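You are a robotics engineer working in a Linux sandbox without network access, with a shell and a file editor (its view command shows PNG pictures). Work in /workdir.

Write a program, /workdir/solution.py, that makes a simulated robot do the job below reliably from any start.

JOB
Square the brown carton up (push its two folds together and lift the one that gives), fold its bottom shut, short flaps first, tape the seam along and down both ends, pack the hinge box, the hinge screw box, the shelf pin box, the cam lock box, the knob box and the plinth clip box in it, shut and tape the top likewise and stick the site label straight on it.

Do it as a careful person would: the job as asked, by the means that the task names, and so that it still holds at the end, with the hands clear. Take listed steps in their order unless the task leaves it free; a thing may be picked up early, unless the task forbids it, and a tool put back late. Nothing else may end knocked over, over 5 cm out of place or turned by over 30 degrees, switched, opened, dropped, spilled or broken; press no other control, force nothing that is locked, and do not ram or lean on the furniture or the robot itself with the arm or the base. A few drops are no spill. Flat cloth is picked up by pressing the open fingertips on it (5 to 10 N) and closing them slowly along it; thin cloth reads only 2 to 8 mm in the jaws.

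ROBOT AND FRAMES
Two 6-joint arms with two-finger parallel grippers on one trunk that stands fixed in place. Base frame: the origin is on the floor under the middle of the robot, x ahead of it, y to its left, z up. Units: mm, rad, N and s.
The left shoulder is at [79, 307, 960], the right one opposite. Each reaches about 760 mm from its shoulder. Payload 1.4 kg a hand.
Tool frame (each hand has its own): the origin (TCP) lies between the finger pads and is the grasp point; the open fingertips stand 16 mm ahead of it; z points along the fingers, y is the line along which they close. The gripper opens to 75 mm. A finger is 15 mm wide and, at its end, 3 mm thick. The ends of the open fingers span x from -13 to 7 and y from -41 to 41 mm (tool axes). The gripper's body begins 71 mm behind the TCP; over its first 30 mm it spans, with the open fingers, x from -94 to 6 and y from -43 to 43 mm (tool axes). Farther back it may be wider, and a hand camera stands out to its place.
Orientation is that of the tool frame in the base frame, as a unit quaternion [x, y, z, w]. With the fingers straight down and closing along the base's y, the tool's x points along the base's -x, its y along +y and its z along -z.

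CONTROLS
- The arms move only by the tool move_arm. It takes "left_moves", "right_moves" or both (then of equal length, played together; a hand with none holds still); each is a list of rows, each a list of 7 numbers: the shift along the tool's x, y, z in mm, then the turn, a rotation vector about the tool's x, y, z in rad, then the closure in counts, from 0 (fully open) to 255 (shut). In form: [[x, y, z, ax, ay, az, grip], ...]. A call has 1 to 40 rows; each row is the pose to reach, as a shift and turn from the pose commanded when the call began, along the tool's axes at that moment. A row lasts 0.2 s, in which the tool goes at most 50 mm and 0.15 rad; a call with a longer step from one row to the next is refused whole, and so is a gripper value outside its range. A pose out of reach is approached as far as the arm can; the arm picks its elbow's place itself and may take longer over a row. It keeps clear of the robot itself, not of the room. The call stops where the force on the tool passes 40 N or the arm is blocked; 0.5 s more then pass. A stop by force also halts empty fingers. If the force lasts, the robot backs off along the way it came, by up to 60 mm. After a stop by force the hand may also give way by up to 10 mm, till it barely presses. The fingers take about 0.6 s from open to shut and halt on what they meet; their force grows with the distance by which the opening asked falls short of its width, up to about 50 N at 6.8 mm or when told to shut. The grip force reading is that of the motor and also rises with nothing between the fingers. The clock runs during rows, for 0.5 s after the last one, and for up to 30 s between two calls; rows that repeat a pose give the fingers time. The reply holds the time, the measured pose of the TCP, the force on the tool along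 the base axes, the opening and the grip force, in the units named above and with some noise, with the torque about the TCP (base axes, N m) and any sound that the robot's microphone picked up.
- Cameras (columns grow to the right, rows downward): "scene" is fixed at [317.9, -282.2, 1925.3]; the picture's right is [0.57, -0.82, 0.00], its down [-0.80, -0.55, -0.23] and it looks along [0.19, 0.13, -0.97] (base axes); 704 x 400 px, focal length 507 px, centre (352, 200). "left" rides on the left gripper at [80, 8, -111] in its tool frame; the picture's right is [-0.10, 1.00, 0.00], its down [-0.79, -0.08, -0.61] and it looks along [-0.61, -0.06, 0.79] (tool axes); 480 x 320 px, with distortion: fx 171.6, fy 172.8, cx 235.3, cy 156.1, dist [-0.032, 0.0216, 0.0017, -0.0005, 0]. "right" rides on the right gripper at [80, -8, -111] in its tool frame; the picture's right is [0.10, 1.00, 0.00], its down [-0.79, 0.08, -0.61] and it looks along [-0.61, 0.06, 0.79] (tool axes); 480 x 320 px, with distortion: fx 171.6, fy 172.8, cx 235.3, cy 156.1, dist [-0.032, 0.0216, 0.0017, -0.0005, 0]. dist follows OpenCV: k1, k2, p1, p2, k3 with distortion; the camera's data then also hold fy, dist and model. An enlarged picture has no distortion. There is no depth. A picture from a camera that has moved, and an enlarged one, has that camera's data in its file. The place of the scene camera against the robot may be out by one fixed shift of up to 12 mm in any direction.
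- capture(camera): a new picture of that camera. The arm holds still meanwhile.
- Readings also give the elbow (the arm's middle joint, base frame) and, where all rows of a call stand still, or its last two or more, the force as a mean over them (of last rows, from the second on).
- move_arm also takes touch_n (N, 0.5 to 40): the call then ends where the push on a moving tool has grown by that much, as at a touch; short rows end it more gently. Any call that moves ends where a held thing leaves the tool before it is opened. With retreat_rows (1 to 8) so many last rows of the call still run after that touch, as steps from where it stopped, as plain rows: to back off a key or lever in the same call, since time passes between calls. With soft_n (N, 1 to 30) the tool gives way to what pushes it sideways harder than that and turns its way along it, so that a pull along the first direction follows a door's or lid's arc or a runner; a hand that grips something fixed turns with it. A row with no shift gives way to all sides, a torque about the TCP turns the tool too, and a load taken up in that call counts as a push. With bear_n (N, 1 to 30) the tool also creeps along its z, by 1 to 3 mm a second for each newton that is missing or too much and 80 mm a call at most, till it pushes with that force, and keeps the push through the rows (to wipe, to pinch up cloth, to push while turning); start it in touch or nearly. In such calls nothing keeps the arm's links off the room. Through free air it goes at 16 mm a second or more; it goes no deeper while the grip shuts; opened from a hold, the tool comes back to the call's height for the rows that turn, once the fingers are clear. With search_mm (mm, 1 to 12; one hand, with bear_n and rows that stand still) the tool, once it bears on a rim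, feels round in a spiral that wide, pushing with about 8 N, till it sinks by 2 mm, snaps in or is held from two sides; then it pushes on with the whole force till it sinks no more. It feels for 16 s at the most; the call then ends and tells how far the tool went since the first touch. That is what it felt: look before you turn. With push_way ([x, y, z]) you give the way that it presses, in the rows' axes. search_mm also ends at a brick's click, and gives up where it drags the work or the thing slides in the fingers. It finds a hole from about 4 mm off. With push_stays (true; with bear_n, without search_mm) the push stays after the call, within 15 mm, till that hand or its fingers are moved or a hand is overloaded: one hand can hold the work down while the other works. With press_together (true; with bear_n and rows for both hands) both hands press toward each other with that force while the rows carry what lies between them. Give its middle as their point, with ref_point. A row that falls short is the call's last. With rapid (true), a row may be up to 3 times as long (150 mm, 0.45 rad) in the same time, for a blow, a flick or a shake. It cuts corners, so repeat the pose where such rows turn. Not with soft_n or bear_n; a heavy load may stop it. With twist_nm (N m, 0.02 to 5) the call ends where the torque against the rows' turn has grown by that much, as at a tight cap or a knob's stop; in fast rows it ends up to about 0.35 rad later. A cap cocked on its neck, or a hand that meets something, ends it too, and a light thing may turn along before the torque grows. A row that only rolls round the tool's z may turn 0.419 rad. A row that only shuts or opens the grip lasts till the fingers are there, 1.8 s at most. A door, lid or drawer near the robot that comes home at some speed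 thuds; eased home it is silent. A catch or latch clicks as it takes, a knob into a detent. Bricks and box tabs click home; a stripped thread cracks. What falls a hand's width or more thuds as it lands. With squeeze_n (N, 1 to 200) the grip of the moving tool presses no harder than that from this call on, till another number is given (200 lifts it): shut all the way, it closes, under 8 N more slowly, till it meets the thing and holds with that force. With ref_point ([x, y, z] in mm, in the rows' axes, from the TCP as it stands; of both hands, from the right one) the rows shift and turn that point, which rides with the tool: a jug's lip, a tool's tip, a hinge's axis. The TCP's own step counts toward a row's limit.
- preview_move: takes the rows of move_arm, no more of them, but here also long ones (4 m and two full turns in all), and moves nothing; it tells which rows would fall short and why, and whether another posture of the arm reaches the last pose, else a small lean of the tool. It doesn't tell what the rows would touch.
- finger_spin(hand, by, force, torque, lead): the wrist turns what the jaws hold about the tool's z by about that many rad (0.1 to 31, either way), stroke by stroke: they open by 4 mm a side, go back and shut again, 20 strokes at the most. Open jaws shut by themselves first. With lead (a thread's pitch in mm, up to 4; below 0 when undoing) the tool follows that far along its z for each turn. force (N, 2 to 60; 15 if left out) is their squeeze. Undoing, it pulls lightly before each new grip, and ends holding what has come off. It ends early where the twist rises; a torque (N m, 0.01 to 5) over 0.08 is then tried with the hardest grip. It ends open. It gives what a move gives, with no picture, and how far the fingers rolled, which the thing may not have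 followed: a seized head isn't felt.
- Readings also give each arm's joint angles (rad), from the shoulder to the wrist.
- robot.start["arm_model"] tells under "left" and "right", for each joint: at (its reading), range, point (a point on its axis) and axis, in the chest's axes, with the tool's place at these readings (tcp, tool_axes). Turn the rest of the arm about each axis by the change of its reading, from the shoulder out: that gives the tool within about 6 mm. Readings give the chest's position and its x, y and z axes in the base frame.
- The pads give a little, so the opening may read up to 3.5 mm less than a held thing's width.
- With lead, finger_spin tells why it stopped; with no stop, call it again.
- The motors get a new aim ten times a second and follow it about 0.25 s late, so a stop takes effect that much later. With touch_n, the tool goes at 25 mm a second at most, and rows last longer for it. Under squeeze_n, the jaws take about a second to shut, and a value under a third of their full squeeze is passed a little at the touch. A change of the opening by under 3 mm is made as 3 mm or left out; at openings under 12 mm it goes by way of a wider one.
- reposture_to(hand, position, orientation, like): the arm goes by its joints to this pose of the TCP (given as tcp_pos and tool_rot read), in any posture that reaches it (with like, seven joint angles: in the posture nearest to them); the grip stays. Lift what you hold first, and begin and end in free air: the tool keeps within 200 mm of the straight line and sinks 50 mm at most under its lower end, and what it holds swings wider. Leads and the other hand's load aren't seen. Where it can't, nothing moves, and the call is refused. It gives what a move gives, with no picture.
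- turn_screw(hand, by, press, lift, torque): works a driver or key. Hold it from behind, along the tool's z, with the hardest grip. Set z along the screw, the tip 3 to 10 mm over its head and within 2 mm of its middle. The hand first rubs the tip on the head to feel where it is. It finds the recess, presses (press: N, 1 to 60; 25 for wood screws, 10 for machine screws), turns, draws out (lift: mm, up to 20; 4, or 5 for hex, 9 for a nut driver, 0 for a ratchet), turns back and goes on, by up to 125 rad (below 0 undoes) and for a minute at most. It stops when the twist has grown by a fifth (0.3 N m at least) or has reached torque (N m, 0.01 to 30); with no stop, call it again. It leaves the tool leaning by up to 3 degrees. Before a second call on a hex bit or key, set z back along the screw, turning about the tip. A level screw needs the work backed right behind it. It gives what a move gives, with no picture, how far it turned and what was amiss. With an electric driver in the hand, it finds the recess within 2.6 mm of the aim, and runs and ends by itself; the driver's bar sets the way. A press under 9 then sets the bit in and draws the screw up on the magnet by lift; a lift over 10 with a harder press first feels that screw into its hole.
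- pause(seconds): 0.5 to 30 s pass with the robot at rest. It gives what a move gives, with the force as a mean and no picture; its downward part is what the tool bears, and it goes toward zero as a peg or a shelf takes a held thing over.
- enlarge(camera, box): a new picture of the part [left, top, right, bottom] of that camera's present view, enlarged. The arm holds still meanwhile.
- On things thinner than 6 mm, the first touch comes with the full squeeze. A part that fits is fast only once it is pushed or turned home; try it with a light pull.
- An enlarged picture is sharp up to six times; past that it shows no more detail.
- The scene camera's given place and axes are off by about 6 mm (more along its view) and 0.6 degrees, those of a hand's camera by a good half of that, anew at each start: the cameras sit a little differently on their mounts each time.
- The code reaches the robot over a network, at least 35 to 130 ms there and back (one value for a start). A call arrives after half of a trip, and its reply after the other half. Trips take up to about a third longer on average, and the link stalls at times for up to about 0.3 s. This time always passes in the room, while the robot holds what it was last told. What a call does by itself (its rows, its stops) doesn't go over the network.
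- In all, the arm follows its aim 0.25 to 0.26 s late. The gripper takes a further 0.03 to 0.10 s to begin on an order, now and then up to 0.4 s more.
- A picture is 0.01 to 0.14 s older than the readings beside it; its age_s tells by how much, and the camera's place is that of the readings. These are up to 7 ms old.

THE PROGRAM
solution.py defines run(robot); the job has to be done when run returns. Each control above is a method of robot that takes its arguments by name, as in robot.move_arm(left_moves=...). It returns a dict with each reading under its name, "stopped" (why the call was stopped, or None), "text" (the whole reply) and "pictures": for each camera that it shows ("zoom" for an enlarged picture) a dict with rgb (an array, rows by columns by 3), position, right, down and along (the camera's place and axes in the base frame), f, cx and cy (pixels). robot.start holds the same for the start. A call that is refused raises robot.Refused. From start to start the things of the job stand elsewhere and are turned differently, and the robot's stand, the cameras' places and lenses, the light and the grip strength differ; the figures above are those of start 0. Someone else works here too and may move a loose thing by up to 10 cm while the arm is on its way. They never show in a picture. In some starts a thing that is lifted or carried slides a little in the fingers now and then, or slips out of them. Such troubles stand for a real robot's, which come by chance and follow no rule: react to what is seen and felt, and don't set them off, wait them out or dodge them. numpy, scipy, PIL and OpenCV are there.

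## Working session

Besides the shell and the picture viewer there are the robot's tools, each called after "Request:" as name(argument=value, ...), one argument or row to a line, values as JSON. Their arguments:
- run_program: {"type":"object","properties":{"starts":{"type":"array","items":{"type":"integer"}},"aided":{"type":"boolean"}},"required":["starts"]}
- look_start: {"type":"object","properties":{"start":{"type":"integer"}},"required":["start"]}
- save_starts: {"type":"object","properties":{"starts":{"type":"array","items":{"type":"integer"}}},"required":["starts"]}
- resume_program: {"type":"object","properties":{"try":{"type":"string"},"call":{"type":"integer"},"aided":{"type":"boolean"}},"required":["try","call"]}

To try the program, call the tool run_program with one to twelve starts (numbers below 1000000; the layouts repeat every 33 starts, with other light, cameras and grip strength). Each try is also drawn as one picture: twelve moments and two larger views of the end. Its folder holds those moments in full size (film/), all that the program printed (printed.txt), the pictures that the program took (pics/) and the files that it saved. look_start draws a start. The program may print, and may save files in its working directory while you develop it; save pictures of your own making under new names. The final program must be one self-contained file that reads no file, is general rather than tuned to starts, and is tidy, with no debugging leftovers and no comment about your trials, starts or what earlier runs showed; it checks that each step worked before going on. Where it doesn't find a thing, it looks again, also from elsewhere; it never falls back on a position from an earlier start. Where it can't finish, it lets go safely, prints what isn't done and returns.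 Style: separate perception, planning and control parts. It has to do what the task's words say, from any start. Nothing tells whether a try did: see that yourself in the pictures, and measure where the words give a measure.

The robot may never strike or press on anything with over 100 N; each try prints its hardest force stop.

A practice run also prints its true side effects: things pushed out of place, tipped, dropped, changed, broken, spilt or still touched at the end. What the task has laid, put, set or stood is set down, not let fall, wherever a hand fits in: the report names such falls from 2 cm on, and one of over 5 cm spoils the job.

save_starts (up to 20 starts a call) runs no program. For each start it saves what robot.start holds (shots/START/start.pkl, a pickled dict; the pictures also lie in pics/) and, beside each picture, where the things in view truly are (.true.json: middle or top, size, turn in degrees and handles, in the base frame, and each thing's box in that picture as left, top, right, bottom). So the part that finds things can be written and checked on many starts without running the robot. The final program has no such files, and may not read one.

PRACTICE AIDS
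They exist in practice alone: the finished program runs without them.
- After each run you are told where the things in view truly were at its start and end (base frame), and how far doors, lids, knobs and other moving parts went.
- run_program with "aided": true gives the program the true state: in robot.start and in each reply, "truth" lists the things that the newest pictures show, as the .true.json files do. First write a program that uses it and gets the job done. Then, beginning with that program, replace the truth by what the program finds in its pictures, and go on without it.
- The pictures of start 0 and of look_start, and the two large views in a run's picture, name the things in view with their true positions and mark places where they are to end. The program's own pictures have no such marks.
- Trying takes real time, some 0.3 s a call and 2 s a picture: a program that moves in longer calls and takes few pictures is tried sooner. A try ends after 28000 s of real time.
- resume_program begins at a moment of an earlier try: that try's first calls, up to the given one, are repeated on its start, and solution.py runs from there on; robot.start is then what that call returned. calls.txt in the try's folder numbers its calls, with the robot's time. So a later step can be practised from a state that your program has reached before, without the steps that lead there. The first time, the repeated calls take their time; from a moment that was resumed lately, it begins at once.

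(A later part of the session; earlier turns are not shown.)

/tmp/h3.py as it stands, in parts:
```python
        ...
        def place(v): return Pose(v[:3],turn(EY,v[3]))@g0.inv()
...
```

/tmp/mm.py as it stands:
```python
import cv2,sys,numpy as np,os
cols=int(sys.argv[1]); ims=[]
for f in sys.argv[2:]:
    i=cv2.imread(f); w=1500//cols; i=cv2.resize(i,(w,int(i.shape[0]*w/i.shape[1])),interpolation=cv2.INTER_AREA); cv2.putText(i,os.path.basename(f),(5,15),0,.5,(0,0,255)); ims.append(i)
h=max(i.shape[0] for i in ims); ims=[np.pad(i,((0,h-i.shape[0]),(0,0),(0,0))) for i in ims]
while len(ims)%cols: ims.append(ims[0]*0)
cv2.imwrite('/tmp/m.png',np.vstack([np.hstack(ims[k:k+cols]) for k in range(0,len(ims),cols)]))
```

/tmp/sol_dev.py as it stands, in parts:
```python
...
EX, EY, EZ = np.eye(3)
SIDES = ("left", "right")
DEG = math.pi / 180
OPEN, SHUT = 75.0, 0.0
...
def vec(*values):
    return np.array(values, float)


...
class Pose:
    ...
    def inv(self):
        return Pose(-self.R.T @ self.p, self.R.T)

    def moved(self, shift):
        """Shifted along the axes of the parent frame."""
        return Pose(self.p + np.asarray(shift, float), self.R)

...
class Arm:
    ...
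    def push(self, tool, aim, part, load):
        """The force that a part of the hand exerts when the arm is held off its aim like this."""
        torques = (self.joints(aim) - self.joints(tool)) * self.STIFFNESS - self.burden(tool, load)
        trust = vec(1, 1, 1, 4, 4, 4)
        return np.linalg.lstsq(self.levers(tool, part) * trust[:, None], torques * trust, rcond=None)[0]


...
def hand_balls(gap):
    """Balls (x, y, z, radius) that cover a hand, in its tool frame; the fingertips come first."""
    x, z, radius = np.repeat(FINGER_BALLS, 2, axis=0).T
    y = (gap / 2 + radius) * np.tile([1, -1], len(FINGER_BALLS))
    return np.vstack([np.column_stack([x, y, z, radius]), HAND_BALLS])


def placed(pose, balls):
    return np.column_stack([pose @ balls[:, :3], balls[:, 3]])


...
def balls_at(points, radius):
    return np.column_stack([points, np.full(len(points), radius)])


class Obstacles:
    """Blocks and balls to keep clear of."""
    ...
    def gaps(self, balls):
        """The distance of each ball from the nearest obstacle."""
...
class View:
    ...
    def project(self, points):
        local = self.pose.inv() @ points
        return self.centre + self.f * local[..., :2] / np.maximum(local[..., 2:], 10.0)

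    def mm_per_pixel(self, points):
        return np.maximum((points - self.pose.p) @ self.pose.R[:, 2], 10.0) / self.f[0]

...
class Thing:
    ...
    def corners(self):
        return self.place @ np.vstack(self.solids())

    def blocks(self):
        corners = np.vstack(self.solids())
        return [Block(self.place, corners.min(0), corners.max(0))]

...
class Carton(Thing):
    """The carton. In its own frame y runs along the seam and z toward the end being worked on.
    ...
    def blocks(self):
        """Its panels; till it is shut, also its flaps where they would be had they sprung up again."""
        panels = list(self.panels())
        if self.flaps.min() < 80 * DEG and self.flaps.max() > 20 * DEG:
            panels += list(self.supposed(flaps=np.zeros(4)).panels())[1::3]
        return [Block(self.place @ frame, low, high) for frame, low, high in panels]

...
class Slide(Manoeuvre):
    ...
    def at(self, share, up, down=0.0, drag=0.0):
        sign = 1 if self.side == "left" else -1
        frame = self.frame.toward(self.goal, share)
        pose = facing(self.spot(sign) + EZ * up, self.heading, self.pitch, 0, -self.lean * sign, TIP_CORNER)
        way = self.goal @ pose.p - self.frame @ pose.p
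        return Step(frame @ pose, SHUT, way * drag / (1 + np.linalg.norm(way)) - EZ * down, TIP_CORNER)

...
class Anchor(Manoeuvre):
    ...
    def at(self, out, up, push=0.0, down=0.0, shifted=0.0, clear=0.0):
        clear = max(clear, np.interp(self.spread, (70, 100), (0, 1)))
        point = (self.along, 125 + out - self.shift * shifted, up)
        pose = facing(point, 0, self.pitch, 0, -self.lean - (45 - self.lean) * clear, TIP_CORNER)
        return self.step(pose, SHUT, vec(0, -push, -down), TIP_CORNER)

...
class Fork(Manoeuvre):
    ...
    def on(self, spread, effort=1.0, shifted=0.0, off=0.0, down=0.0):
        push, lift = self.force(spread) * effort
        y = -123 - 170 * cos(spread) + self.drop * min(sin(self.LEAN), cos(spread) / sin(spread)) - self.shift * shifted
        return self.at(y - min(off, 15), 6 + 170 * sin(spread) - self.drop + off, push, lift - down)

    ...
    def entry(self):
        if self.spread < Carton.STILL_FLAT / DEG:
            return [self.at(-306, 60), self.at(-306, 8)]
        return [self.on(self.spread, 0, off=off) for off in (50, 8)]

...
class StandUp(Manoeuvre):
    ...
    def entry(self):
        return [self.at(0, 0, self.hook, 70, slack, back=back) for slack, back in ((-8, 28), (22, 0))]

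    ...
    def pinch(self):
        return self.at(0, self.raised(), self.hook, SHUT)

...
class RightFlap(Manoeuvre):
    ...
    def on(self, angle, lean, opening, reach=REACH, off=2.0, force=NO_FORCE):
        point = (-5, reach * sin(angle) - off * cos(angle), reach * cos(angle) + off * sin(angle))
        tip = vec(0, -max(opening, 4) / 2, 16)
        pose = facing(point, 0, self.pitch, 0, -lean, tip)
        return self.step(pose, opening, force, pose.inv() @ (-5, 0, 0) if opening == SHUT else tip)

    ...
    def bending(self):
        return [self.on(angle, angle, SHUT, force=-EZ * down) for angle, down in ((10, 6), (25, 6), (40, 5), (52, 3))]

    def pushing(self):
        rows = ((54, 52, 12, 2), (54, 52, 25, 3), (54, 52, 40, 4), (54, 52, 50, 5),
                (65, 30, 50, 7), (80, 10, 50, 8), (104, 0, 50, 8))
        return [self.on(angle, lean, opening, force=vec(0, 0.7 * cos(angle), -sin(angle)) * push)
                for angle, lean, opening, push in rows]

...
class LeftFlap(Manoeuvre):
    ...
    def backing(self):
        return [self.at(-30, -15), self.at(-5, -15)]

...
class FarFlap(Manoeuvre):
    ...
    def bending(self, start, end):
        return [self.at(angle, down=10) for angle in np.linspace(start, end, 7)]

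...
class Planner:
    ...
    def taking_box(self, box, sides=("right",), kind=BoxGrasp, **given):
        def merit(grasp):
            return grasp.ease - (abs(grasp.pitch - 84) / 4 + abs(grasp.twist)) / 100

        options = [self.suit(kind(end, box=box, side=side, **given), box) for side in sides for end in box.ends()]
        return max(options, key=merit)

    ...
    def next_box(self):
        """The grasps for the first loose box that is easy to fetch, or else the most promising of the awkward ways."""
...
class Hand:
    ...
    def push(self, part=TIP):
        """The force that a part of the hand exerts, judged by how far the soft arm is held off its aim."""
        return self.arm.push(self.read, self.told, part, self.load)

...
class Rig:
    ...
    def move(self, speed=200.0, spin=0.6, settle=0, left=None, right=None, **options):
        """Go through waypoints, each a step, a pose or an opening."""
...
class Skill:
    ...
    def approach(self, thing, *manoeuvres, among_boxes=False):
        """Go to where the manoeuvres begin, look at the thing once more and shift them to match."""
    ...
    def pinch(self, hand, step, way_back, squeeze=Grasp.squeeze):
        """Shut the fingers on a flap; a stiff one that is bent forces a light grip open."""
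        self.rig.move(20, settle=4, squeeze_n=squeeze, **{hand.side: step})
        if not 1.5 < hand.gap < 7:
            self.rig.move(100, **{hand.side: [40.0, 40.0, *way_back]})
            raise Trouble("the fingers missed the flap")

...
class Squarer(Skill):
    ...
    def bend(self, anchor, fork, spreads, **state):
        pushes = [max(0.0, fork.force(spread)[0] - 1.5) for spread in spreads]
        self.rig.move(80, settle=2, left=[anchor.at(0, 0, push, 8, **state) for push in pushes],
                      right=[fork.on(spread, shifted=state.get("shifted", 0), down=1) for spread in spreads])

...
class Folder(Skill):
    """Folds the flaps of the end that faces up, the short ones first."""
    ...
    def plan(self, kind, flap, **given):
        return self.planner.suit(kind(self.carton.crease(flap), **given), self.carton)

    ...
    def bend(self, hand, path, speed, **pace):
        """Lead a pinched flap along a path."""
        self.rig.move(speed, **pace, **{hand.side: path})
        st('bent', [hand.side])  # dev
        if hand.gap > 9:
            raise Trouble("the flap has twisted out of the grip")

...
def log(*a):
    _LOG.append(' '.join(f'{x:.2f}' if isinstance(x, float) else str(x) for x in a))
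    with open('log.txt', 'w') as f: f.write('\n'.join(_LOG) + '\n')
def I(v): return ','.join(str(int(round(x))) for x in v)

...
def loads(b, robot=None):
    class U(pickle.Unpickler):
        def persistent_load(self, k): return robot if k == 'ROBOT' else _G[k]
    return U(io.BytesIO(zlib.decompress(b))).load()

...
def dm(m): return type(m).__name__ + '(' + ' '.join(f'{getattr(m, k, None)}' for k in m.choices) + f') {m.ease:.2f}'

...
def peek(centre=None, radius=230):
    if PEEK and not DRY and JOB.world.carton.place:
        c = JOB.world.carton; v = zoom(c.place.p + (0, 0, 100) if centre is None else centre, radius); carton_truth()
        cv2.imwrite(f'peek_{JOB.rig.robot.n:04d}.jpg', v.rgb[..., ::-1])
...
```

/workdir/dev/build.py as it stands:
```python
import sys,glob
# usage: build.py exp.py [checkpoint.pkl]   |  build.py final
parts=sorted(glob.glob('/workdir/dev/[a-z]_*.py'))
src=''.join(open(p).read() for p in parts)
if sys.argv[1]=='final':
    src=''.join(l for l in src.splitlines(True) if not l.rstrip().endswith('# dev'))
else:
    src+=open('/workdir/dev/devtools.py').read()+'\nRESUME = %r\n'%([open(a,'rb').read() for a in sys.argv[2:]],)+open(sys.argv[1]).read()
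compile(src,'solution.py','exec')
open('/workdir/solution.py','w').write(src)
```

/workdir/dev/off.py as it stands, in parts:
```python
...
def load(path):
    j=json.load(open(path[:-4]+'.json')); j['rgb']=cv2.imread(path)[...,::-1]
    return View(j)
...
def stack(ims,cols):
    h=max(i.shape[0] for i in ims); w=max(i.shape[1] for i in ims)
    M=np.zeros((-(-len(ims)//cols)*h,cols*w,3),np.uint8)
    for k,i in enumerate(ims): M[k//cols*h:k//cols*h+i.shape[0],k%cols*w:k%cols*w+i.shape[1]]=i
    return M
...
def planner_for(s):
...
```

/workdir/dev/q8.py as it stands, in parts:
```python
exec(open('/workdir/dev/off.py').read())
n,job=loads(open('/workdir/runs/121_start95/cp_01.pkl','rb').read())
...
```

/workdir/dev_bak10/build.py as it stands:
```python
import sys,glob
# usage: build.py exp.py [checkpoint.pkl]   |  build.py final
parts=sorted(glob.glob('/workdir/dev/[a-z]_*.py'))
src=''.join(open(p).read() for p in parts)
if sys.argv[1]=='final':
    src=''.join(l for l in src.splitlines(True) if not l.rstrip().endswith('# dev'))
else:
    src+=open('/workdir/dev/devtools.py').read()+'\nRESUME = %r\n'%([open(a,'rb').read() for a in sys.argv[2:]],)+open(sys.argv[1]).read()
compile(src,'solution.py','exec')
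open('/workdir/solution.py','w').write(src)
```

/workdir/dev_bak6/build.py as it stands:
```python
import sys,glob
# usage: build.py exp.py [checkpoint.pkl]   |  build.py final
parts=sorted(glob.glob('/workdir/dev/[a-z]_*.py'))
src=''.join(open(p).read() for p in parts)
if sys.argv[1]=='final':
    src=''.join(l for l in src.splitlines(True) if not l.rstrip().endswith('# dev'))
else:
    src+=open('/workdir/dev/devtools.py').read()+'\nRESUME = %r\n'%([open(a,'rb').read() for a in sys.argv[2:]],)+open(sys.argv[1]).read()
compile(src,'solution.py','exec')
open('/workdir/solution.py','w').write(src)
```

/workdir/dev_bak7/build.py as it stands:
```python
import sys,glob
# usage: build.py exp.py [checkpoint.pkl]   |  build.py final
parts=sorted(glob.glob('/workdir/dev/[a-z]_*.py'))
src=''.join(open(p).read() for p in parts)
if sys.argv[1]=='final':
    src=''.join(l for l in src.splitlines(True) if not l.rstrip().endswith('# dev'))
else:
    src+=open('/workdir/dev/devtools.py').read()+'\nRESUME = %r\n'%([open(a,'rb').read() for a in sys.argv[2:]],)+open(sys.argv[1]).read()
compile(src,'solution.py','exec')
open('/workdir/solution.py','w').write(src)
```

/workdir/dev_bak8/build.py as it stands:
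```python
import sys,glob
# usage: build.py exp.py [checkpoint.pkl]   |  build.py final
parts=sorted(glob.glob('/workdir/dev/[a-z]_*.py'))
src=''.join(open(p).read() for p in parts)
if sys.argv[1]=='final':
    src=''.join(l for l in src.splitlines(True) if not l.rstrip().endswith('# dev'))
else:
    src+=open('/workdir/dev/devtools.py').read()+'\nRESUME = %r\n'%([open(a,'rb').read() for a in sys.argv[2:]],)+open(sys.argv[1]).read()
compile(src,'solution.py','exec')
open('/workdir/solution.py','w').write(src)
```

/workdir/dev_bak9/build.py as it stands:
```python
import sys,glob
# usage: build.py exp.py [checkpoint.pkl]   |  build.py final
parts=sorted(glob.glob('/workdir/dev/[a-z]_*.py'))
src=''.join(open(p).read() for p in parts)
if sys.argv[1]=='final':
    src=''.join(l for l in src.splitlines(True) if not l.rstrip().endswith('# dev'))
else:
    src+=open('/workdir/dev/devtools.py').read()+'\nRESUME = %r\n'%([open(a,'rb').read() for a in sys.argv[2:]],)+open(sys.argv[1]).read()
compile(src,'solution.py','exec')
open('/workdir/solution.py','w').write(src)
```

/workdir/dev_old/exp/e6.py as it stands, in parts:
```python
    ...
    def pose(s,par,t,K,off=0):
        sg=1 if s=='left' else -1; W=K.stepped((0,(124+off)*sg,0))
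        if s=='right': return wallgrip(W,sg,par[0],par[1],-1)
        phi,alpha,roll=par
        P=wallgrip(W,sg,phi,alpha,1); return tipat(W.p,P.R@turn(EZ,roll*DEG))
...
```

View /tmp/m.png

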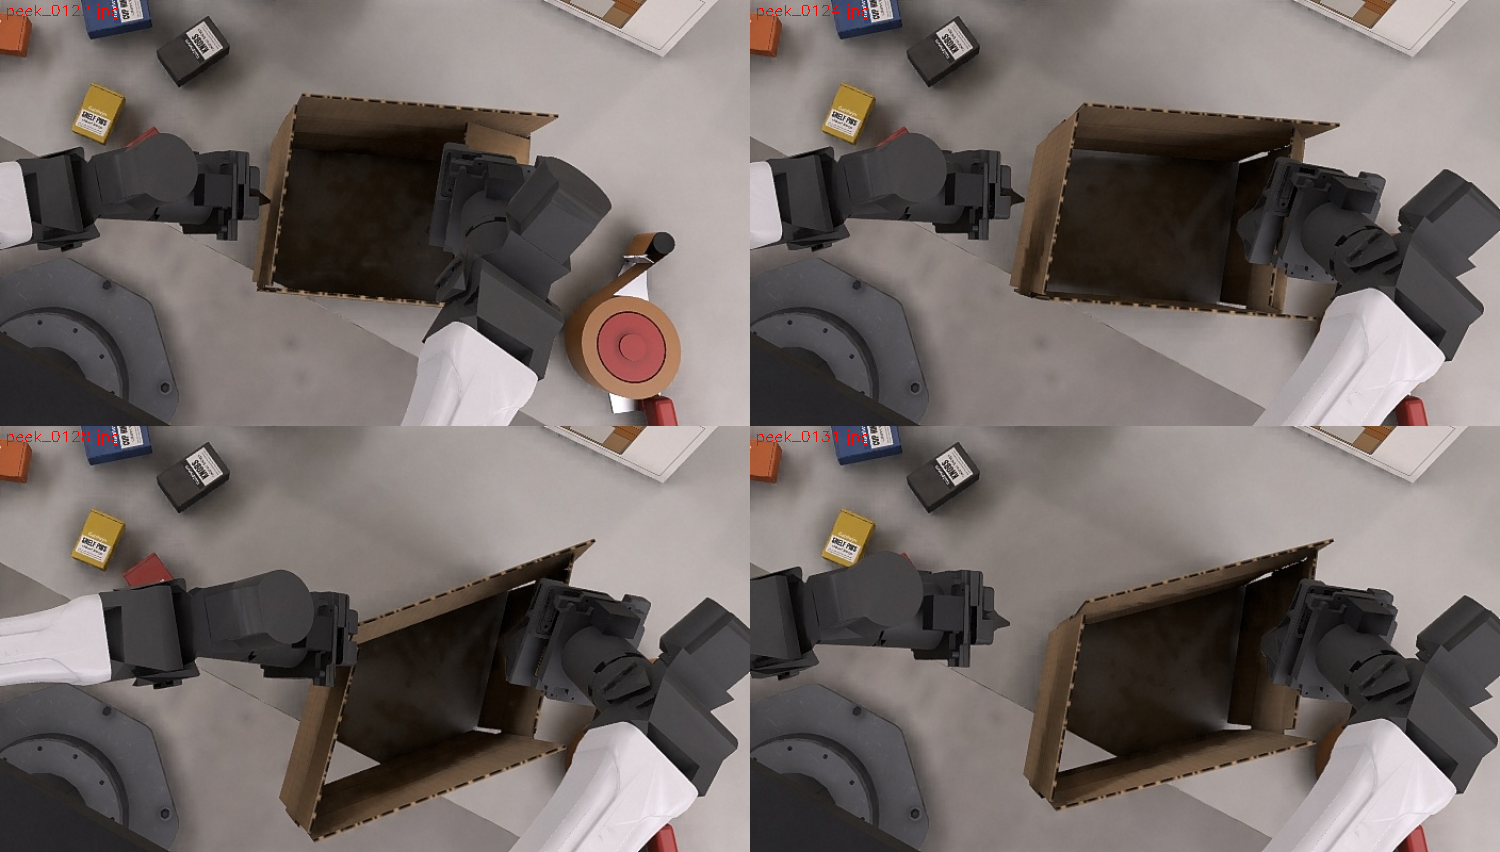

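```bash
cd /workdir/dev; sed -n 253,345p g_moves.py
```

```text
class RightFlap(Manoeuvre):
    """The right hand pinches the right flap, bends it and pushes it down; the frame lies on its crease."""

    choices = dict(pitch=(75, 68, 61))
    REACH = 54.0

    def on(self, angle, lean, opening, reach=REACH, off=2.0, force=NO_FORCE):
        point = (-5, reach * sin(angle) - off * cos(angle), reach * cos(angle) + off * sin(angle))
        tip = vec(0, -max(opening, 4) / 2, 16)
        pose = facing(point, 0, self.pitch, 0, -lean, tip)
        return self.step(pose, opening, force, pose.inv() @ (-5, 0, 0) if opening == SHUT else tip)

    def entry(self):
        return [self.on(0, 0, 50, reach, 25) for reach in (108, self.REACH)]

    def bending(self):
        return [self.on(angle, angle, SHUT, force=-EZ * down) for angle, down in ((10, 6), (25, 6), (40, 5), (52, 3))]

    def pushing(self):
        rows = ((54, 52, 12, 2), (54, 52, 25, 3), (54, 52, 40, 4), (54, 52, 50, 5),
                (65, 30, 50, 7), (80, 10, 50, 8), (104, 0, 50, 8))
        return [self.on(angle, lean, opening, force=vec(0, 0.7 * cos(angle), -sin(angle)) * push)
                for angle, lean, opening, push in rows]

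    def leaving(self):
        return [self.on(75, 0, 50), self.on(35, 0, 50, 75), self.on(20, 0, 50, 105)]

    def outline(self):
        return [*self.entry(), self.bending()[-1], self.pushing()[-1], *self.leaving()]


class LeftFlap(Manoeuvre):
    """The left fingertips fold the left flap, then back its wall; the frame lies on its crease."""

    side, choices = "left", dict(pitch=(42, 35, 28, 21), heading=(-85, -75))
    FOLDING = ((-4, 65, 0, 0), (12, 63, 4, 1), (35, 57, 4.5, 2.5), (55, 42, 3.5, 4), (64, 20, 1.5, 5), (62, 0, 0, 6))

    def at(self, inward, up, push=0.0, down=0.0):
        pitch = np.interp(inward, (35, 60), (min(25, self.pitch), self.pitch))
        return self.step(facing((0, -inward, up), self.heading, pitch), SHUT, vec(0, -push, -down))

    def folding(self):
        """Rows of how far inward and up the fingertips are, and how hard they push inward and down."""
        return [*self.FOLDING, (60, 6 - 60 * sin(self.pitch - 6), -1, 6)]

    def backing(self):
        return [self.at(-30, -15), self.at(-5, -15)]

    def rising(self):
        return [self.at(-18, 0), self.at(-18, 65)]

    def leaving(self):
        return [self.at(60, 20), self.at(40, 50), self.at(-30, 50)]

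    def outline(self):
        return [*self.backing(), *self.rising(), *(self.at(*row) for row in self.folding()[2:])]


class Straddle(Manoeuvre):
    """Astride a short wall, the right hand squeezes its flap so far in that it stays down.

    The frame lies on the crease, and inward is the sign of the way along y into the carton.
    """

    choices = dict(pitch=(80, 73, 66, 59))
    # inward, up, opening, downward force
    SQUEEZING = ((40, 26, 70, 1), (44, 0, 70, 6), (38, -24, 66, 8),
                 (36, -26, 42, 8), (24, -28, 28, 7), (14, -28, 17, 5))
    LEAVING = ((25, -26, 40, 0), (38, -20, 70, 0), (40, 10, 70, 0), (36, 100, 70, 0))

    def at(self, inward, up, opening, down=0.0, push=0.0):
        tip = vec(0, self.inward * opening / 2, 16)
        pose = facing((-8, self.inward * inward, up), 0, self.pitch - max(up, 0) / 7, 0, 18 * self.inward, tip)
        return self.step(pose, opening, vec(0, push, -down), tip)

    def entry(self):
        return [self.at(*row) for row in (self.LEAVING[-1], *self.SQUEEZING[:2])]

    def bracing(self, push=0.0):
        """Holds the flap in, which keeps the walls square, and backs the wall against the other hand."""
        return self.at(42, -22, 52, 8, push)

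    def outline(self):
        return [self.at(*row) for row in (self.LEAVING[-1], self.SQUEEZING[2], self.SQUEEZING[-1])]


class HoldDown(Manoeuvre):
    """The shut right hand, turned along the seam, keeps the right flap down; the frame lies on its crease."""

    choices = dict(slant=(8, 14, 20), pitch=(100, 92, 84))

    def at(self, up, down=0.0):
        pose = tilted((self.slant - 22, 52 - up / 3, up), EY, -self.slant) @ facing((0, 0, 0), -90, self.pitch)
```

```bash
cd /workdir/dev; grep -h -A1 "right flap |" ../runs/1[012][0-9]_*/log.txt | sed -E 's/.*\| r tip/r/; s/.*(lw [0-9]+).*(r[bt]f [0-9]+).*/\1 \2/' | grep -v '^--' | paste - - | cut -c1-100 | awk '{print $4,$6,$(NF-2),$(NF-1),$NF}' | sort -k5 -n | awk 'NR<=12 || NR%8==0'; cat > exp/rf.py <<'EOF'
LAST = 5
def bend_short_flaps(self):
    right, left = self.approach(self.carton, self.plan(RightFlap, Carton.RIGHT), self.plan(LeftFlap, Carton.LEFT))
    self.rig.move(100, left=left.backing(), right=right.entry())
    self.pinch(self.right, right.on(0, 0, SHUT), right.entry()[:1])
    self.bend(self.right, right.bending(), 60, spin=0.4); peek()
    rows = right.pushing()
    for part in (rows[:4], rows[4:5], rows[5:6], rows[6:]):
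        self.rig.move(60, right=part)
        s = part[-1]; f = right.frame.inv()
        log('want', I(f @ s.pose @ s.part), 'is', I(f @ self.right.at @ s.part), 'z', (f @ self.right.at).R[:, 2] * 10, 'push', f.R @ self.right.push(s.part)); peek()
    print('\n'.join(_LOG)); LASTX
Folder.bend_short_flaps = bend_short_flaps
EOF
python3 build.py exp/rf.py ../runs/123_start113/cp_05.pkl
```

```text
19,-6,22 0,1,-6 90, bw 9
45,-26,51 1,4,-13 86 rbf 60
12,-6,23 2,1,-9 88 rtf 99
12,0,19 1,0,-8 89 rtf 100
13,-4,23 1,1,-9 88 rtf 100
14,-3,24 1,0,-10 88 rtf 100
14,-3,25 1,0,-9 88 rtf 100
16,-5,25 1,1,-10 88 rtf 100
17,1,25 0,0,-8 88 rtf 100
18,-2,24 1,0,-8 89 rtf 100
18,-2,27 1,0,-9 89 rtf 100
18,-3,26 1,1,-9 88 rtf 100
19,0,25 1,0,-9 88 rtf 100
21,0,26 1,0,-9 88 rtf 100
16,-2,20 1,0,-7 89 rtf 104
16,-4,21 0,1,-7 88 rbf 112
18,-5,16 -1,1,-4 88 rbf 113
20,-7,20 -1,1,-6 88 rbf 113
22,-8,21 -1,2,-5 88 rbf 114
```

Request:
resume_program(
  try="123_start113",
  call=112,
  aided=true,
)

```text
start 113: the program ran to its end; ended at 237 s after 24 calls; force stops 0; side effects: none; picture: runs/124_start113/film.png
truly, at the start (base frame, mm): brown carton middle [543.0, -229.0, 742.0], turned -100.0 degrees; hinge box middle [550.0, 87.0, 758.0], turned 39.0 degrees; brown carton inside top [499.0, -221.0, 828.0], turned -100.0 degrees; hinge screw box middle [407.0, -43.0, 756.0], turned -27.0 degrees; shelf pin box middle [427.0, 45.0, 754.0], turned -85.0 degrees; cam lock box middle [732.0, 103.0, 757.0], turned -158.0 degrees; knob box middle [546.0, -20.0, 759.0], turned 63.0 degrees; plinth clip box middle [458.0, 199.0, 757.0], turned -160.0 degrees; site label middle [691.0, -26.0, 815.0], turned -105.0 degrees; brown carton left bottom flap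 middle [461.0, -178.0, 749.0], turned to 0.0 degrees (shut 90.0, open 0.0); brown carton front bottom flap middle [451.0, -212.0, 742.0], turned to 0.0 degrees (shut 90.0, open 0.0); brown carton back bottom flap middle [420.0, -379.0, 752.0], turned to 0.0 degrees (shut 90.0, open 0.0); brown carton left wall middle [550.0, -195.0, 749.0], turned to 2.0 degrees (shut 90.0, open 0.0); brown carton back wall middle [512.0, -396.0, 752.0], turned to 178.0 degrees (shut 90.0, open 0.0); brown carton left top flap middle [638.0, -211.0, 749.0], turned to 0.0 degrees (shut 90.0, open 0.0)
truly, at the end (base frame, mm): brown carton middle [376.0, -324.0, 876.0], turned -70.0 degrees; hinge box middle [550.0, 87.0, 758.0], turned 39.0 degrees; brown carton inside top [458.0, -295.0, 921.0], turned -70.0 degrees; hinge screw box middle [407.0, -43.0, 756.0], turned -27.0 degrees; shelf pin box middle [427.0, 45.0, 754.0], turned -85.0 degrees; cam lock box middle [732.0, 103.0, 757.0], turned -158.0 degrees; knob box middle [546.0, -20.0, 759.0], turned 63.0 degrees; plinth clip box middle [458.0, 199.0, 757.0], turned -160.0 degrees; site label middle [691.0, -26.0, 815.0], turned -105.0 degrees; brown carton front bottom flap middle [377.0, -324.0, 970.0], turned to 1.3 degrees (shut 90.0, open 0.0); brown carton front top flap middle [377.0, -324.0, 783.0], turned to 0.6 degrees (shut 90.0, open 0.0)
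truly, parts that move: brown carton left bottom flap turns from 90 (shut) to 0 (open) degrees: 0 at the start, 0 to 0.1 on the way, 0.1 at the end; brown carton front bottom flap turns from 90 (shut) to 0 (open) degrees: 0 at the start, 0 to 1.3 on the way, 1.3 at the end; brown carton back bottom flap turns from 90 (shut) to 0 (open) degrees: 0 at the start, -4.6 to 0.4 on the way, -1.5 at the end; brown carton left wall turns from 90 (shut) to 0 (open) degrees: 2 at the start, 2 to 135 on the way, 88.2 at the end; brown carton back wall turns from 90 (shut) to 0 (open) degrees: 178 at the start, 45 to 178 on the way, 91.8 at the end; brown carton left top flap turns from 90 (shut) to 0 (open) degrees: 0 at the start, 0 to 0 on the way, 0 at the end; brown carton front top flap turns from 90 (shut) to 0 (open) degrees: 0 at the start, 0 to 1.8 on the way, 0.6 at the end; brown carton back top flap turns from 90 (shut) to 0 (open) degrees: 0 at the start, 0 to 0 on the way, 0 at the end

plan RightFlap(61) 1.00 LeftFlap(35 -85) 1.00
[117]  saw carton by srl [0.36, 0.71] at 454,-287/24 moved 1,-1/0.1 spread 86 flaps 2,-2,-1,1
[120] bent | r tip 480,-371,955 lag 5,-14,18 push -2,4,-2 g2.8
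    truth: carton 371,-324,876 yaw -67.0 tilt 90, bbf -4, lw 84, rbf 52, rw 84
want -5,43,33 is -6,33,50 z [ 4.8 -7.  -5.2] push [ 0.7  3.2 -5.6]
    truth: carton 373,-321,878 yaw -66.0 tilt 90, bbf -4, lw 83, rbf 43, rw 83
want -5,48,25 is -8,39,35 z [ 4.7 -4.9 -7.3] push [ 1.4  3.  -8.6]
    truth: carton 373,-320,876 yaw -67.0 tilt 90, bbf -5, lw 84, rbf 52, rw 84
want -5,53,11 is -10,44,11 z [ 4.7 -1.9 -8.6] push [ 0.3  3.  -7.3]
    truth: carton 378,-321,876 yaw -70.0 tilt 90, lw 88, rbf 88, rw 88
want -5,53,-11 is -14,48,-15 z [ 4.6 -0.2 -8.9] push [ 0.8 -0.2 -7.2]
    truth: carton 378,-322,877 yaw -69.0 tilt 90, bw 92, lw 88, rbf 113
Stopped, since name 'LASTX' is not defined. Not done: fold the bottom, tape the bottom, lay the tape gun ready, turn the carton over, pack the boxes, fold the top, tape the top, stick the label on, smooth the label down, put the tape gun back, take the hands away.
```

```bash
cd /workdir/runs; for t in "right flap |" "braced |" "left flap |"; do echo "$t"; grep -h "$t" 1[012][0-9]_*/log.txt | sed -E 's/.*\| r tip [-0-9]+,[-0-9]+,([0-9]+).*/\1/' | awk '{print ($1>865)?"B" $1-923:"T" $1-840}' | sort | uniq -c | awk '{printf "%s:%s ", $2,$1} END {print ""}'; done;  grep -h "left flap |" 1[012][0-9]_*/log.txt | sed -E 's/.*\| l tip [-0-9]+,[-0-9]+,([0-9]+).*/\1/' | awk '{print ($1>865)?"B" $1-923:"T" $1-840}' | sort | uniq -c | awk '{printf "%s:%s ", $2,$1} END {print ""}'; python3 /tmp/mm.py 2 123_start110/saw_0587.jpg 123_start110/saw_0596.jpg 123_start110/saw_0635.jpg 123_start110/saw_0642.jpg; grep -h "lifted | l.*,9[0-9][0-9] " 1[012][0-9]_*/log.txt | sed 's/.* g//' | sort | uniq -c | awk '{printf "%s:%s ", $2,$1}'; sed -n 333,339p 123_start110/log.txt | cut -c1-150
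```

```text
right flap |
B-14:4 B-15:5 B-16:2 B-17:5 B-18:4 B-19:6 B-20:3 B-21:3 B-23:2 B-24:1 B14:1 T-10:2 T-11:1 T-12:2 T-13:2 T-16:1 T-4:2 T-5:5 T-6:4 T-7:2 T-8:10 T-9:2 
braced |
B-31:1 B-36:1 B-38:3 B-39:3 B-4:1 B-40:2 B-41:3 B-42:8 B-43:5 B-44:2 B-45:6 B-46:1 B-47:1 T-12:1 T-13:5 T-14:1 T-15:6 T-16:7 T-17:4 T-19:4 T-20:2 T-21:2 T-22:1 
left flap |
B-43:3 B-44:3 B-45:5 B-46:8 B-47:3 B-48:8 B-49:3 B-50:3 B4:1 T-12:1 T-13:2 T-14:3 T-15:2 T-16:6 T-17:7 T-18:2 T-19:4 T-20:2 T-21:3 T-24:1 
B-1:1 B-18:1 B-23:1 B-24:1 B-28:1 B-29:3 B-30:2 B-31:11 B-32:6 B-33:1 B-34:5 B-35:4 T-25:1 T-26:1 T-27:1 T-28:3 T-29:2 T-30:4 T-31:2 T-35:1 T-36:2 T-37:2 T-38:4 T-39:5 T-40:3 T-41:1 T-42:1 
0.0:1 0.2:1 0.3:13 0.4:15 0.5:3    !! 573 heard: rip
   roller (133, -44, 40) arms 27 49 0,0,-1 trim -1,0,-2 push [-0.1 -5.3 -0.5]
   !! 575 heard: snap
[582]  saw tape gun by sr [0.45, 0.77] at 380,-600/36 moved 0,-3/-0.0
== checkpoint 19 call 583 t901 -> stick
plan LabelGrasp(25) 1.00
[587]  saw site label by sl [0.36, 0.43] at 563,185/-1 moved 10,0/-1.4
```

View /tmp/m.png

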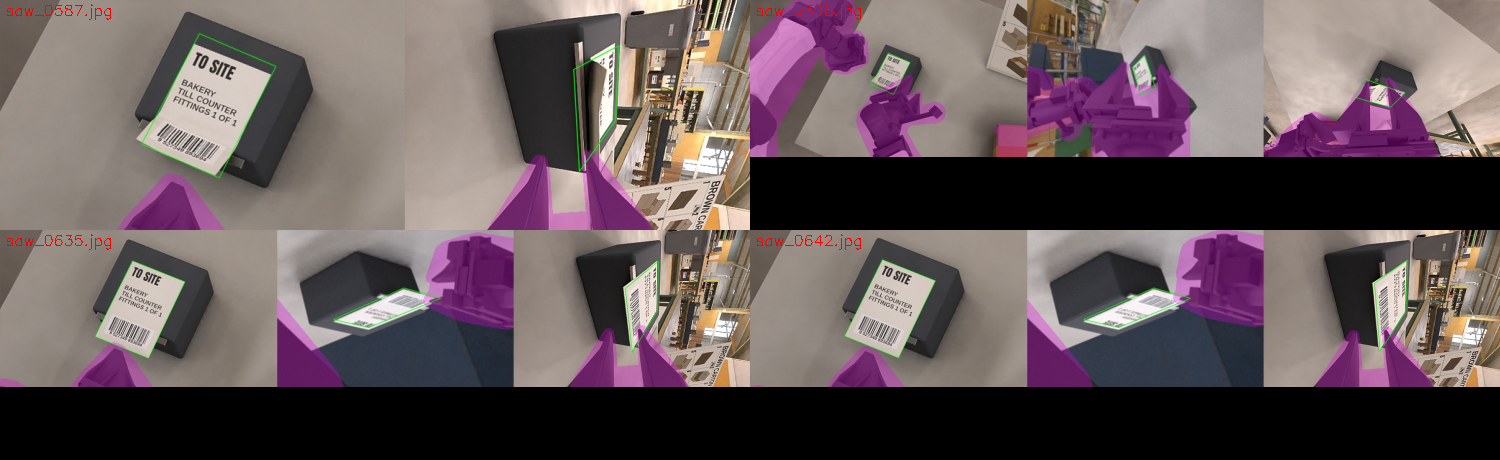

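```bash
cd /workdir/runs; grep -v -E "roller|heard|truth|held" 123_start110/log.txt | awk '/checkpoint 13/,/checkpoint 14/' | grep -E "plan|lifted|checkpoint" | cut -c1-110; cat ../scenes.py | head -20; grep -n -A25 "^class LabelGrasp" ../dev/g_moves.py;  grep -n -A32 "^class Grasp" ../dev/g_moves.py
```

```text
== checkpoint 13 call 293 t454 -> pack
plan BoxGrasp(84 20 0) 1.00
[300] lifted | l tip 331,317,821 lag -3,0,-5 push 0,0,3 g51.3
plan BoxGrasp(55 20 0) 1.00
[314] lifted | r tip 384,-66,823 lag -8,-6,-8 push 0,0,1 g51.3
plan Stow(0) 1.00
plan BoxGrasp(55 20 0) 0.46
[329] lifted | r tip 357,216,823 lag -3,-4,-8 push 0,0,0 g45.4
plan Stow(0) 1.00
plan BoxGrasp(96 20 0) 1.00
[342] lifted | l tip 286,99,819 lag -1,1,-4 push 0,0,2 g41.2
plan BoxGrasp(84 20 0) 1.00
[355] lifted | r tip 330,-29,819 lag -2,-2,-5 push 0,0,1 g41.2
plan Stow(7) 1.00
plan BoxGrasp(108 20 -20) 0.78
[369] lifted | l tip 457,200,819 lag -5,1,-8 push -1,0,2 g49.2
plan BoxGrasp(84 20 0) 1.00
[384] lifted | r tip 331,-34,819 lag -2,-2,-6 push 0,0,1 g49.4
plan Stow(7) 1.00
plan BoxGrasp(84 20 0) 1.00
[399] lifted | l tip 507,327,823 lag -3,-1,-7 push 0,0,1 g45.1
plan BoxGrasp(84 20 0) 1.00
[412] lifted | r tip 329,-34,824 lag -3,-4,-5 push 0,0,1 g45.3
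plan Stow(7) 1.00
plan BoxGrasp(84 20 0) 1.00
[426] lifted | l tip 405,54,821 lag -2,0,-4 push 0,0,1 g43.0
plan BoxGrasp(84 20 0) 1.00
[439] lifted | r tip 394,-2,821 lag -1,-1,-5 push 0,0,0 g43.0
plan Stow(7) 1.00
== checkpoint 14 call 448 t708 -> straighten
import sys,glob,json
from PIL import Image, ImageDraw
run,a,b=sys.argv[1],int(sys.argv[2]),int(sys.argv[3]); allcams=len(sys.argv)>4
L=[l.split() for l in open(f'/workdir/runs/{run}/calls.txt') if 'enlarge' in l]
pics=sorted(glob.glob(f'/workdir/runs/{run}/pics/*_zoom.png'),key=lambda f:int(f.split('/')[-1].split('_')[0]))
sel=[(l,f) for l,f in zip(L,pics) if a<=int(l[0])<=b and (allcams or json.load(open(f[:-4]+'.json'))['position'][2]>1500)]
W,H,C=300,175,6
m=Image.new('RGB',(W*C,H*((len(sel)+C-1)//C)))
for k,(l,f) in enumerate(sel):
    im=Image.open(f).convert('RGB'); im.thumbnail((W,H)); ImageDraw.Draw(im).text((2,2),' '.join(l[:3]),fill='yellow'); m.paste(im,((k%C)*W,(k//C)*H))
m.save('/tmp/m.png'); print(len(sel))
591:class LabelGrasp(Grasp):
592-    """By the faces of the label's free end, which the fingers bend up by the pitch."""
593-
594-    choices = dict(pitch=(15, 25, 35, 5, 45))
595-    opening, rise, squeeze = 26.0, 100.0, 25.0
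596-
597-    def pinching(self, shift):
598-        level = facing((0, 0, 0), self.twist, 0, self.roll, part=TIP_CORNER)
599-        return tilted(Label.PINCH + shift, EY, self.pitch) @ level
600-
601-    def grasp(self):
602-        return self.pinching((0, 0, 0))
603-
604-    def at(self, up, opening, back=0.0):
605-        return self.step(self.pinching((-back, 0, up + self.pitch / 4 * (opening == SHUT))), opening)
606-
607-    def outline(self):
608-        return [self.at(0, self.opening, 35), self.at(0, self.opening, 8), self.at(self.rise, SHUT)]
609-
610-
611-class LabelLaying(LabelGrasp):
612-    """Sets the far end of the hanging label on its place, which is the frame, and lowers the rest."""
613-
614-    choices = dict(pitch=(25, 35, 45))
615-
616-    def reach(self, slope, up=0.0):
482:class Grasp(Manoeuvre):
483-    """Takes a thing from its place, which is the frame, or sets it down there."""
484-
485-    rise, squeeze = 70.0, 200.0
486-
487-    def grasp(self):
488-        """The tool's pose in the frame of the thing's place."""
489-        raise NotImplementedError
490-
491-    def at(self, up, opening):
492-        return Step((self.frame @ self.grasp()).moved(EZ * up), opening)
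493-
494-    def outline(self):
495-        return [self.at(up, self.opening) for up in (self.rise, 0)]
496-
497-
498-class GunCarry(Grasp):
499-    """By the handle from behind, to lay the gun down at a goal; if need be twisted, so that the gun turns to fit."""
500-
501-    choices = dict(pitch=(75, 65, 55, 48, 42), twist=(0, -8, -16, -24, -32, -40, -52, 25, 50))
502-    rise, goal = 55.0, None
503-
504-    @property
505-    def opening(self):
506-        return min(OPEN, 55 + abs(self.twist) / 2)
507-
508-    def grasp(self):
509-        along = np.interp(self.pitch, (55, 75), (-54, -62))
510-        return facing((along, Gun.HANDLE_Y, Gun.MIDDLE_HEIGHT), self.twist, self.pitch)
511-
512-    def laying(self):
513-        return self.varied(frame=self.goal, twist=0)
514-
```

```bash
cd /workdir/dev; cat > lab.py <<'EOF'
# lab.py RUN x y z radius from to: crops round a point from every picture that shows it
exec(open('/workdir/dev/off.py').read())
run=sys.argv[1]; c=vec(*map(float,sys.argv[2:5])); R=float(sys.argv[5]); a,b=map(int,sys.argv[6:8])
L=[l.split() for l in open(f'/workdir/runs/{run}/calls.txt') if 'enlarge' in l]
pics=sorted(glob.glob(f'/workdir/runs/{run}/pics/*_zoom.png'),key=lambda f:int(f.split('/')[-1].split('_')[0]))
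ims=[]
for l,f in zip(L,pics):
    if not a<=int(l[0])<=b: continue
    v=load(f); v.pose=v.told
    if (v.pose.inv()@c)[2]<50: continue
    p=v.project(c); r=int(R/v.mm_per_pixel(c))
    if r<35 or np.any(p<r*.5) or np.any(p>v.size-r*.5): continue
    im=cv2.resize(cv2.getRectSubPix(v.rgb[...,::-1].copy(),(2*r,2*r),tuple(map(float,p))),(160,160),interpolation=cv2.INTER_CUBIC)
    cv2.putText(im,l[0],(3,14),0,.5,(0,0,255)); ims.append(im)
ims=ims[::max(1,-(-len(ims)//40))]
cv2.imwrite('/tmp/m.png',stack(ims,10)); print(len(ims))
EOF
OMP_NUM_THREADS=1 python3 lab.py 123_start110 545 186 815 95 0 645
```

```text
28
```

View /tmp/m.png

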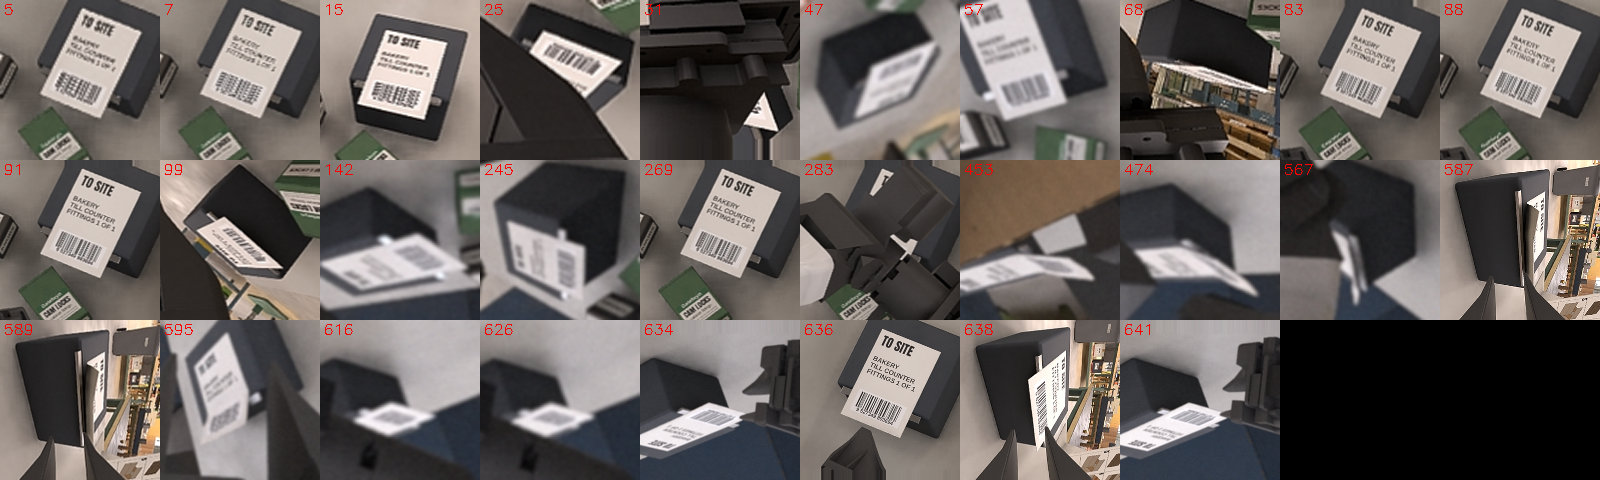

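```bash
cd /workdir/dev; sed -n 514,569p g_moves.py; cat > q9.py <<'EOF'
exec(open('/workdir/dev/off.py').read())
W=pickle.load(open('worlds.pkl','rb'))
for s in sorted(W):
    P=planner_for(s); w=P.world; o=[]
    for b in w.boxes:
        c=w.label.place.inv()@b.corners(); pts=np.array([c[i]*(1-t)+c[j]*t for i in range(8) for j in range(i) for t in np.linspace(0,1,9)])
        d=np.maximum(np.maximum(-57-pts[:,0],pts[:,0]),np.abs(pts[:,1])-38).min()
        if d<20: o.append((b.name,round(d)))
    if o: print(s,o)
EOF
OMP_NUM_THREADS=1 python3 q9.py
```

```text
    def outline(self):
        return Grasp.outline(self) + (Grasp.outline(self.laying()) if self.goal else [])


class GunTurn(GunCarry):
    """The same from over the roll, for a gun whose handle points away from the robot."""

    choices = dict(pitch=(85, 75, 65, 55, 47), along=(-85, -115), twist=(0, 16, 32, -16, 52, -40))

    def grasp(self):
        return facing((self.along, Gun.HANDLE_Y, Gun.MIDDLE_HEIGHT), 180 + self.twist, self.pitch)


class GunHold(Grasp):
    """By the handle with the hand turned round, as taping needs it."""

    choices, opening = dict(pitch=(105, 112)), 55.0

    def grasp(self):
        return facing((-45, Gun.HANDLE_Y, Gun.MIDDLE_HEIGHT), 180, self.pitch)


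class BoxGrasp(Grasp):
    """By the upper part of a box's long sides; if need be twisted, so that the box turns to fit."""

    choices = dict(pitch=(84, 72, 96, 60, 108, 48, 39), spare=(20, 12), twist=(0, 20, -20))
    squeeze, lean, trust = 16.0, 0, 0.45

    @property
    def opening(self):
        return min(OPEN, self.box.width + self.spare + 0.6 * abs(self.twist) + 0.3 * abs(self.lean))

    def grasp(self):
        point = ((self.pitch - 90) / 3.5, 0, max(self.box.height - 9, 24 + 0.3 * abs(self.lean)))
        return facing(point, self.twist, self.pitch, 0, self.lean)


class LeaningGrasp(BoxGrasp):
    """The same with the hand leaning aside, where there is no room for more."""

    choices, trust = dict(BoxGrasp.choices, lean=(15, -15)), 0.2


class Sweep(Manoeuvre):
    """The fingertips pass over the origin of the frame just above boxes that lie flat, and topple one that doesn't."""

    choices = dict(pitch=(80, 65, 50, 95))

    def at(self, along, up):
        return self.step(facing((along * cos(self.course), along * sin(self.course), up), 0, self.pitch, part=TIP), 24)

    def outline(self):
        return [self.at(*row) for row in ((-65, 110), (-65, 47), (0, 47), (50, 47), (50, 110))]


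5 [('plinth clip box', 18)]
6 [('cam lock box', 18)]
8 [('knob box', 10)]
11 [('cam lock box', -1)]
20 [('knob box', 15)]
22 [('knob box', 19)]
23 [('knob box', 11)]
24 [('knob box', 14)]
25 [('plinth clip box', 10)]
```

```bash
cd /workdir/dev; cat > q9.py <<'EOF'
exec(open('/workdir/dev/off.py').read())
n,job=loads(open('/workdir/runs/123_start110/cp_13.pkl','rb').read())
P=job.planner; w=job.world
for b in w.boxes[:3]: b.loose=False
b=w.boxes[3]; g=P.taking_box(b,SIDES); print(dm(g),g.side,I(b.place.p),b.place.yaw/DEG,I(w.label.place.p), g.frame.yaw/DEG)
O=Obstacles(w.label.blocks())
for up in range(0,80,10):
    print(up, round(O.gaps(placed(g.at(up,0).pose,hand_balls(g.opening))).min()), round(O.gaps(b.load(b.place.moved(EZ*up)).balls).min()), round(O.gaps(balls_at(b.corners()+EZ*up,0)).min()))
print([dm(m) for m in P.next_box()], P.next_box()[0].box.name)
for x in w.boxes[4:]: x.loose=False
p=P.next_box(); print([dm(m) for m in p], p[0].side, getattr(p[0],'goal',p[0].frame).p)
EOF
OMP_NUM_THREADS=1 python3 q9.py
```

```text
BoxGrasp(108 20 -20) 0.78 left 458,199,744 62.22871829244028 553,185,744 -117.77128170755974
0 9 36 37
10 9 26 27
20 9 17 17
30 9 9 7
40 7 1 -1
50 7 -3 7
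60 4 -3 9
70 8 0 -1
['BoxGrasp(108 20 -20) 0.78', 'BoxGrasp(108 20 0) 1.00'] cam lock box
['BoxGrasp(108 20 -20) 0.98', 'BoxGrasp(108 20 0) 1.00'] left [457.7 199.  743.7]
```

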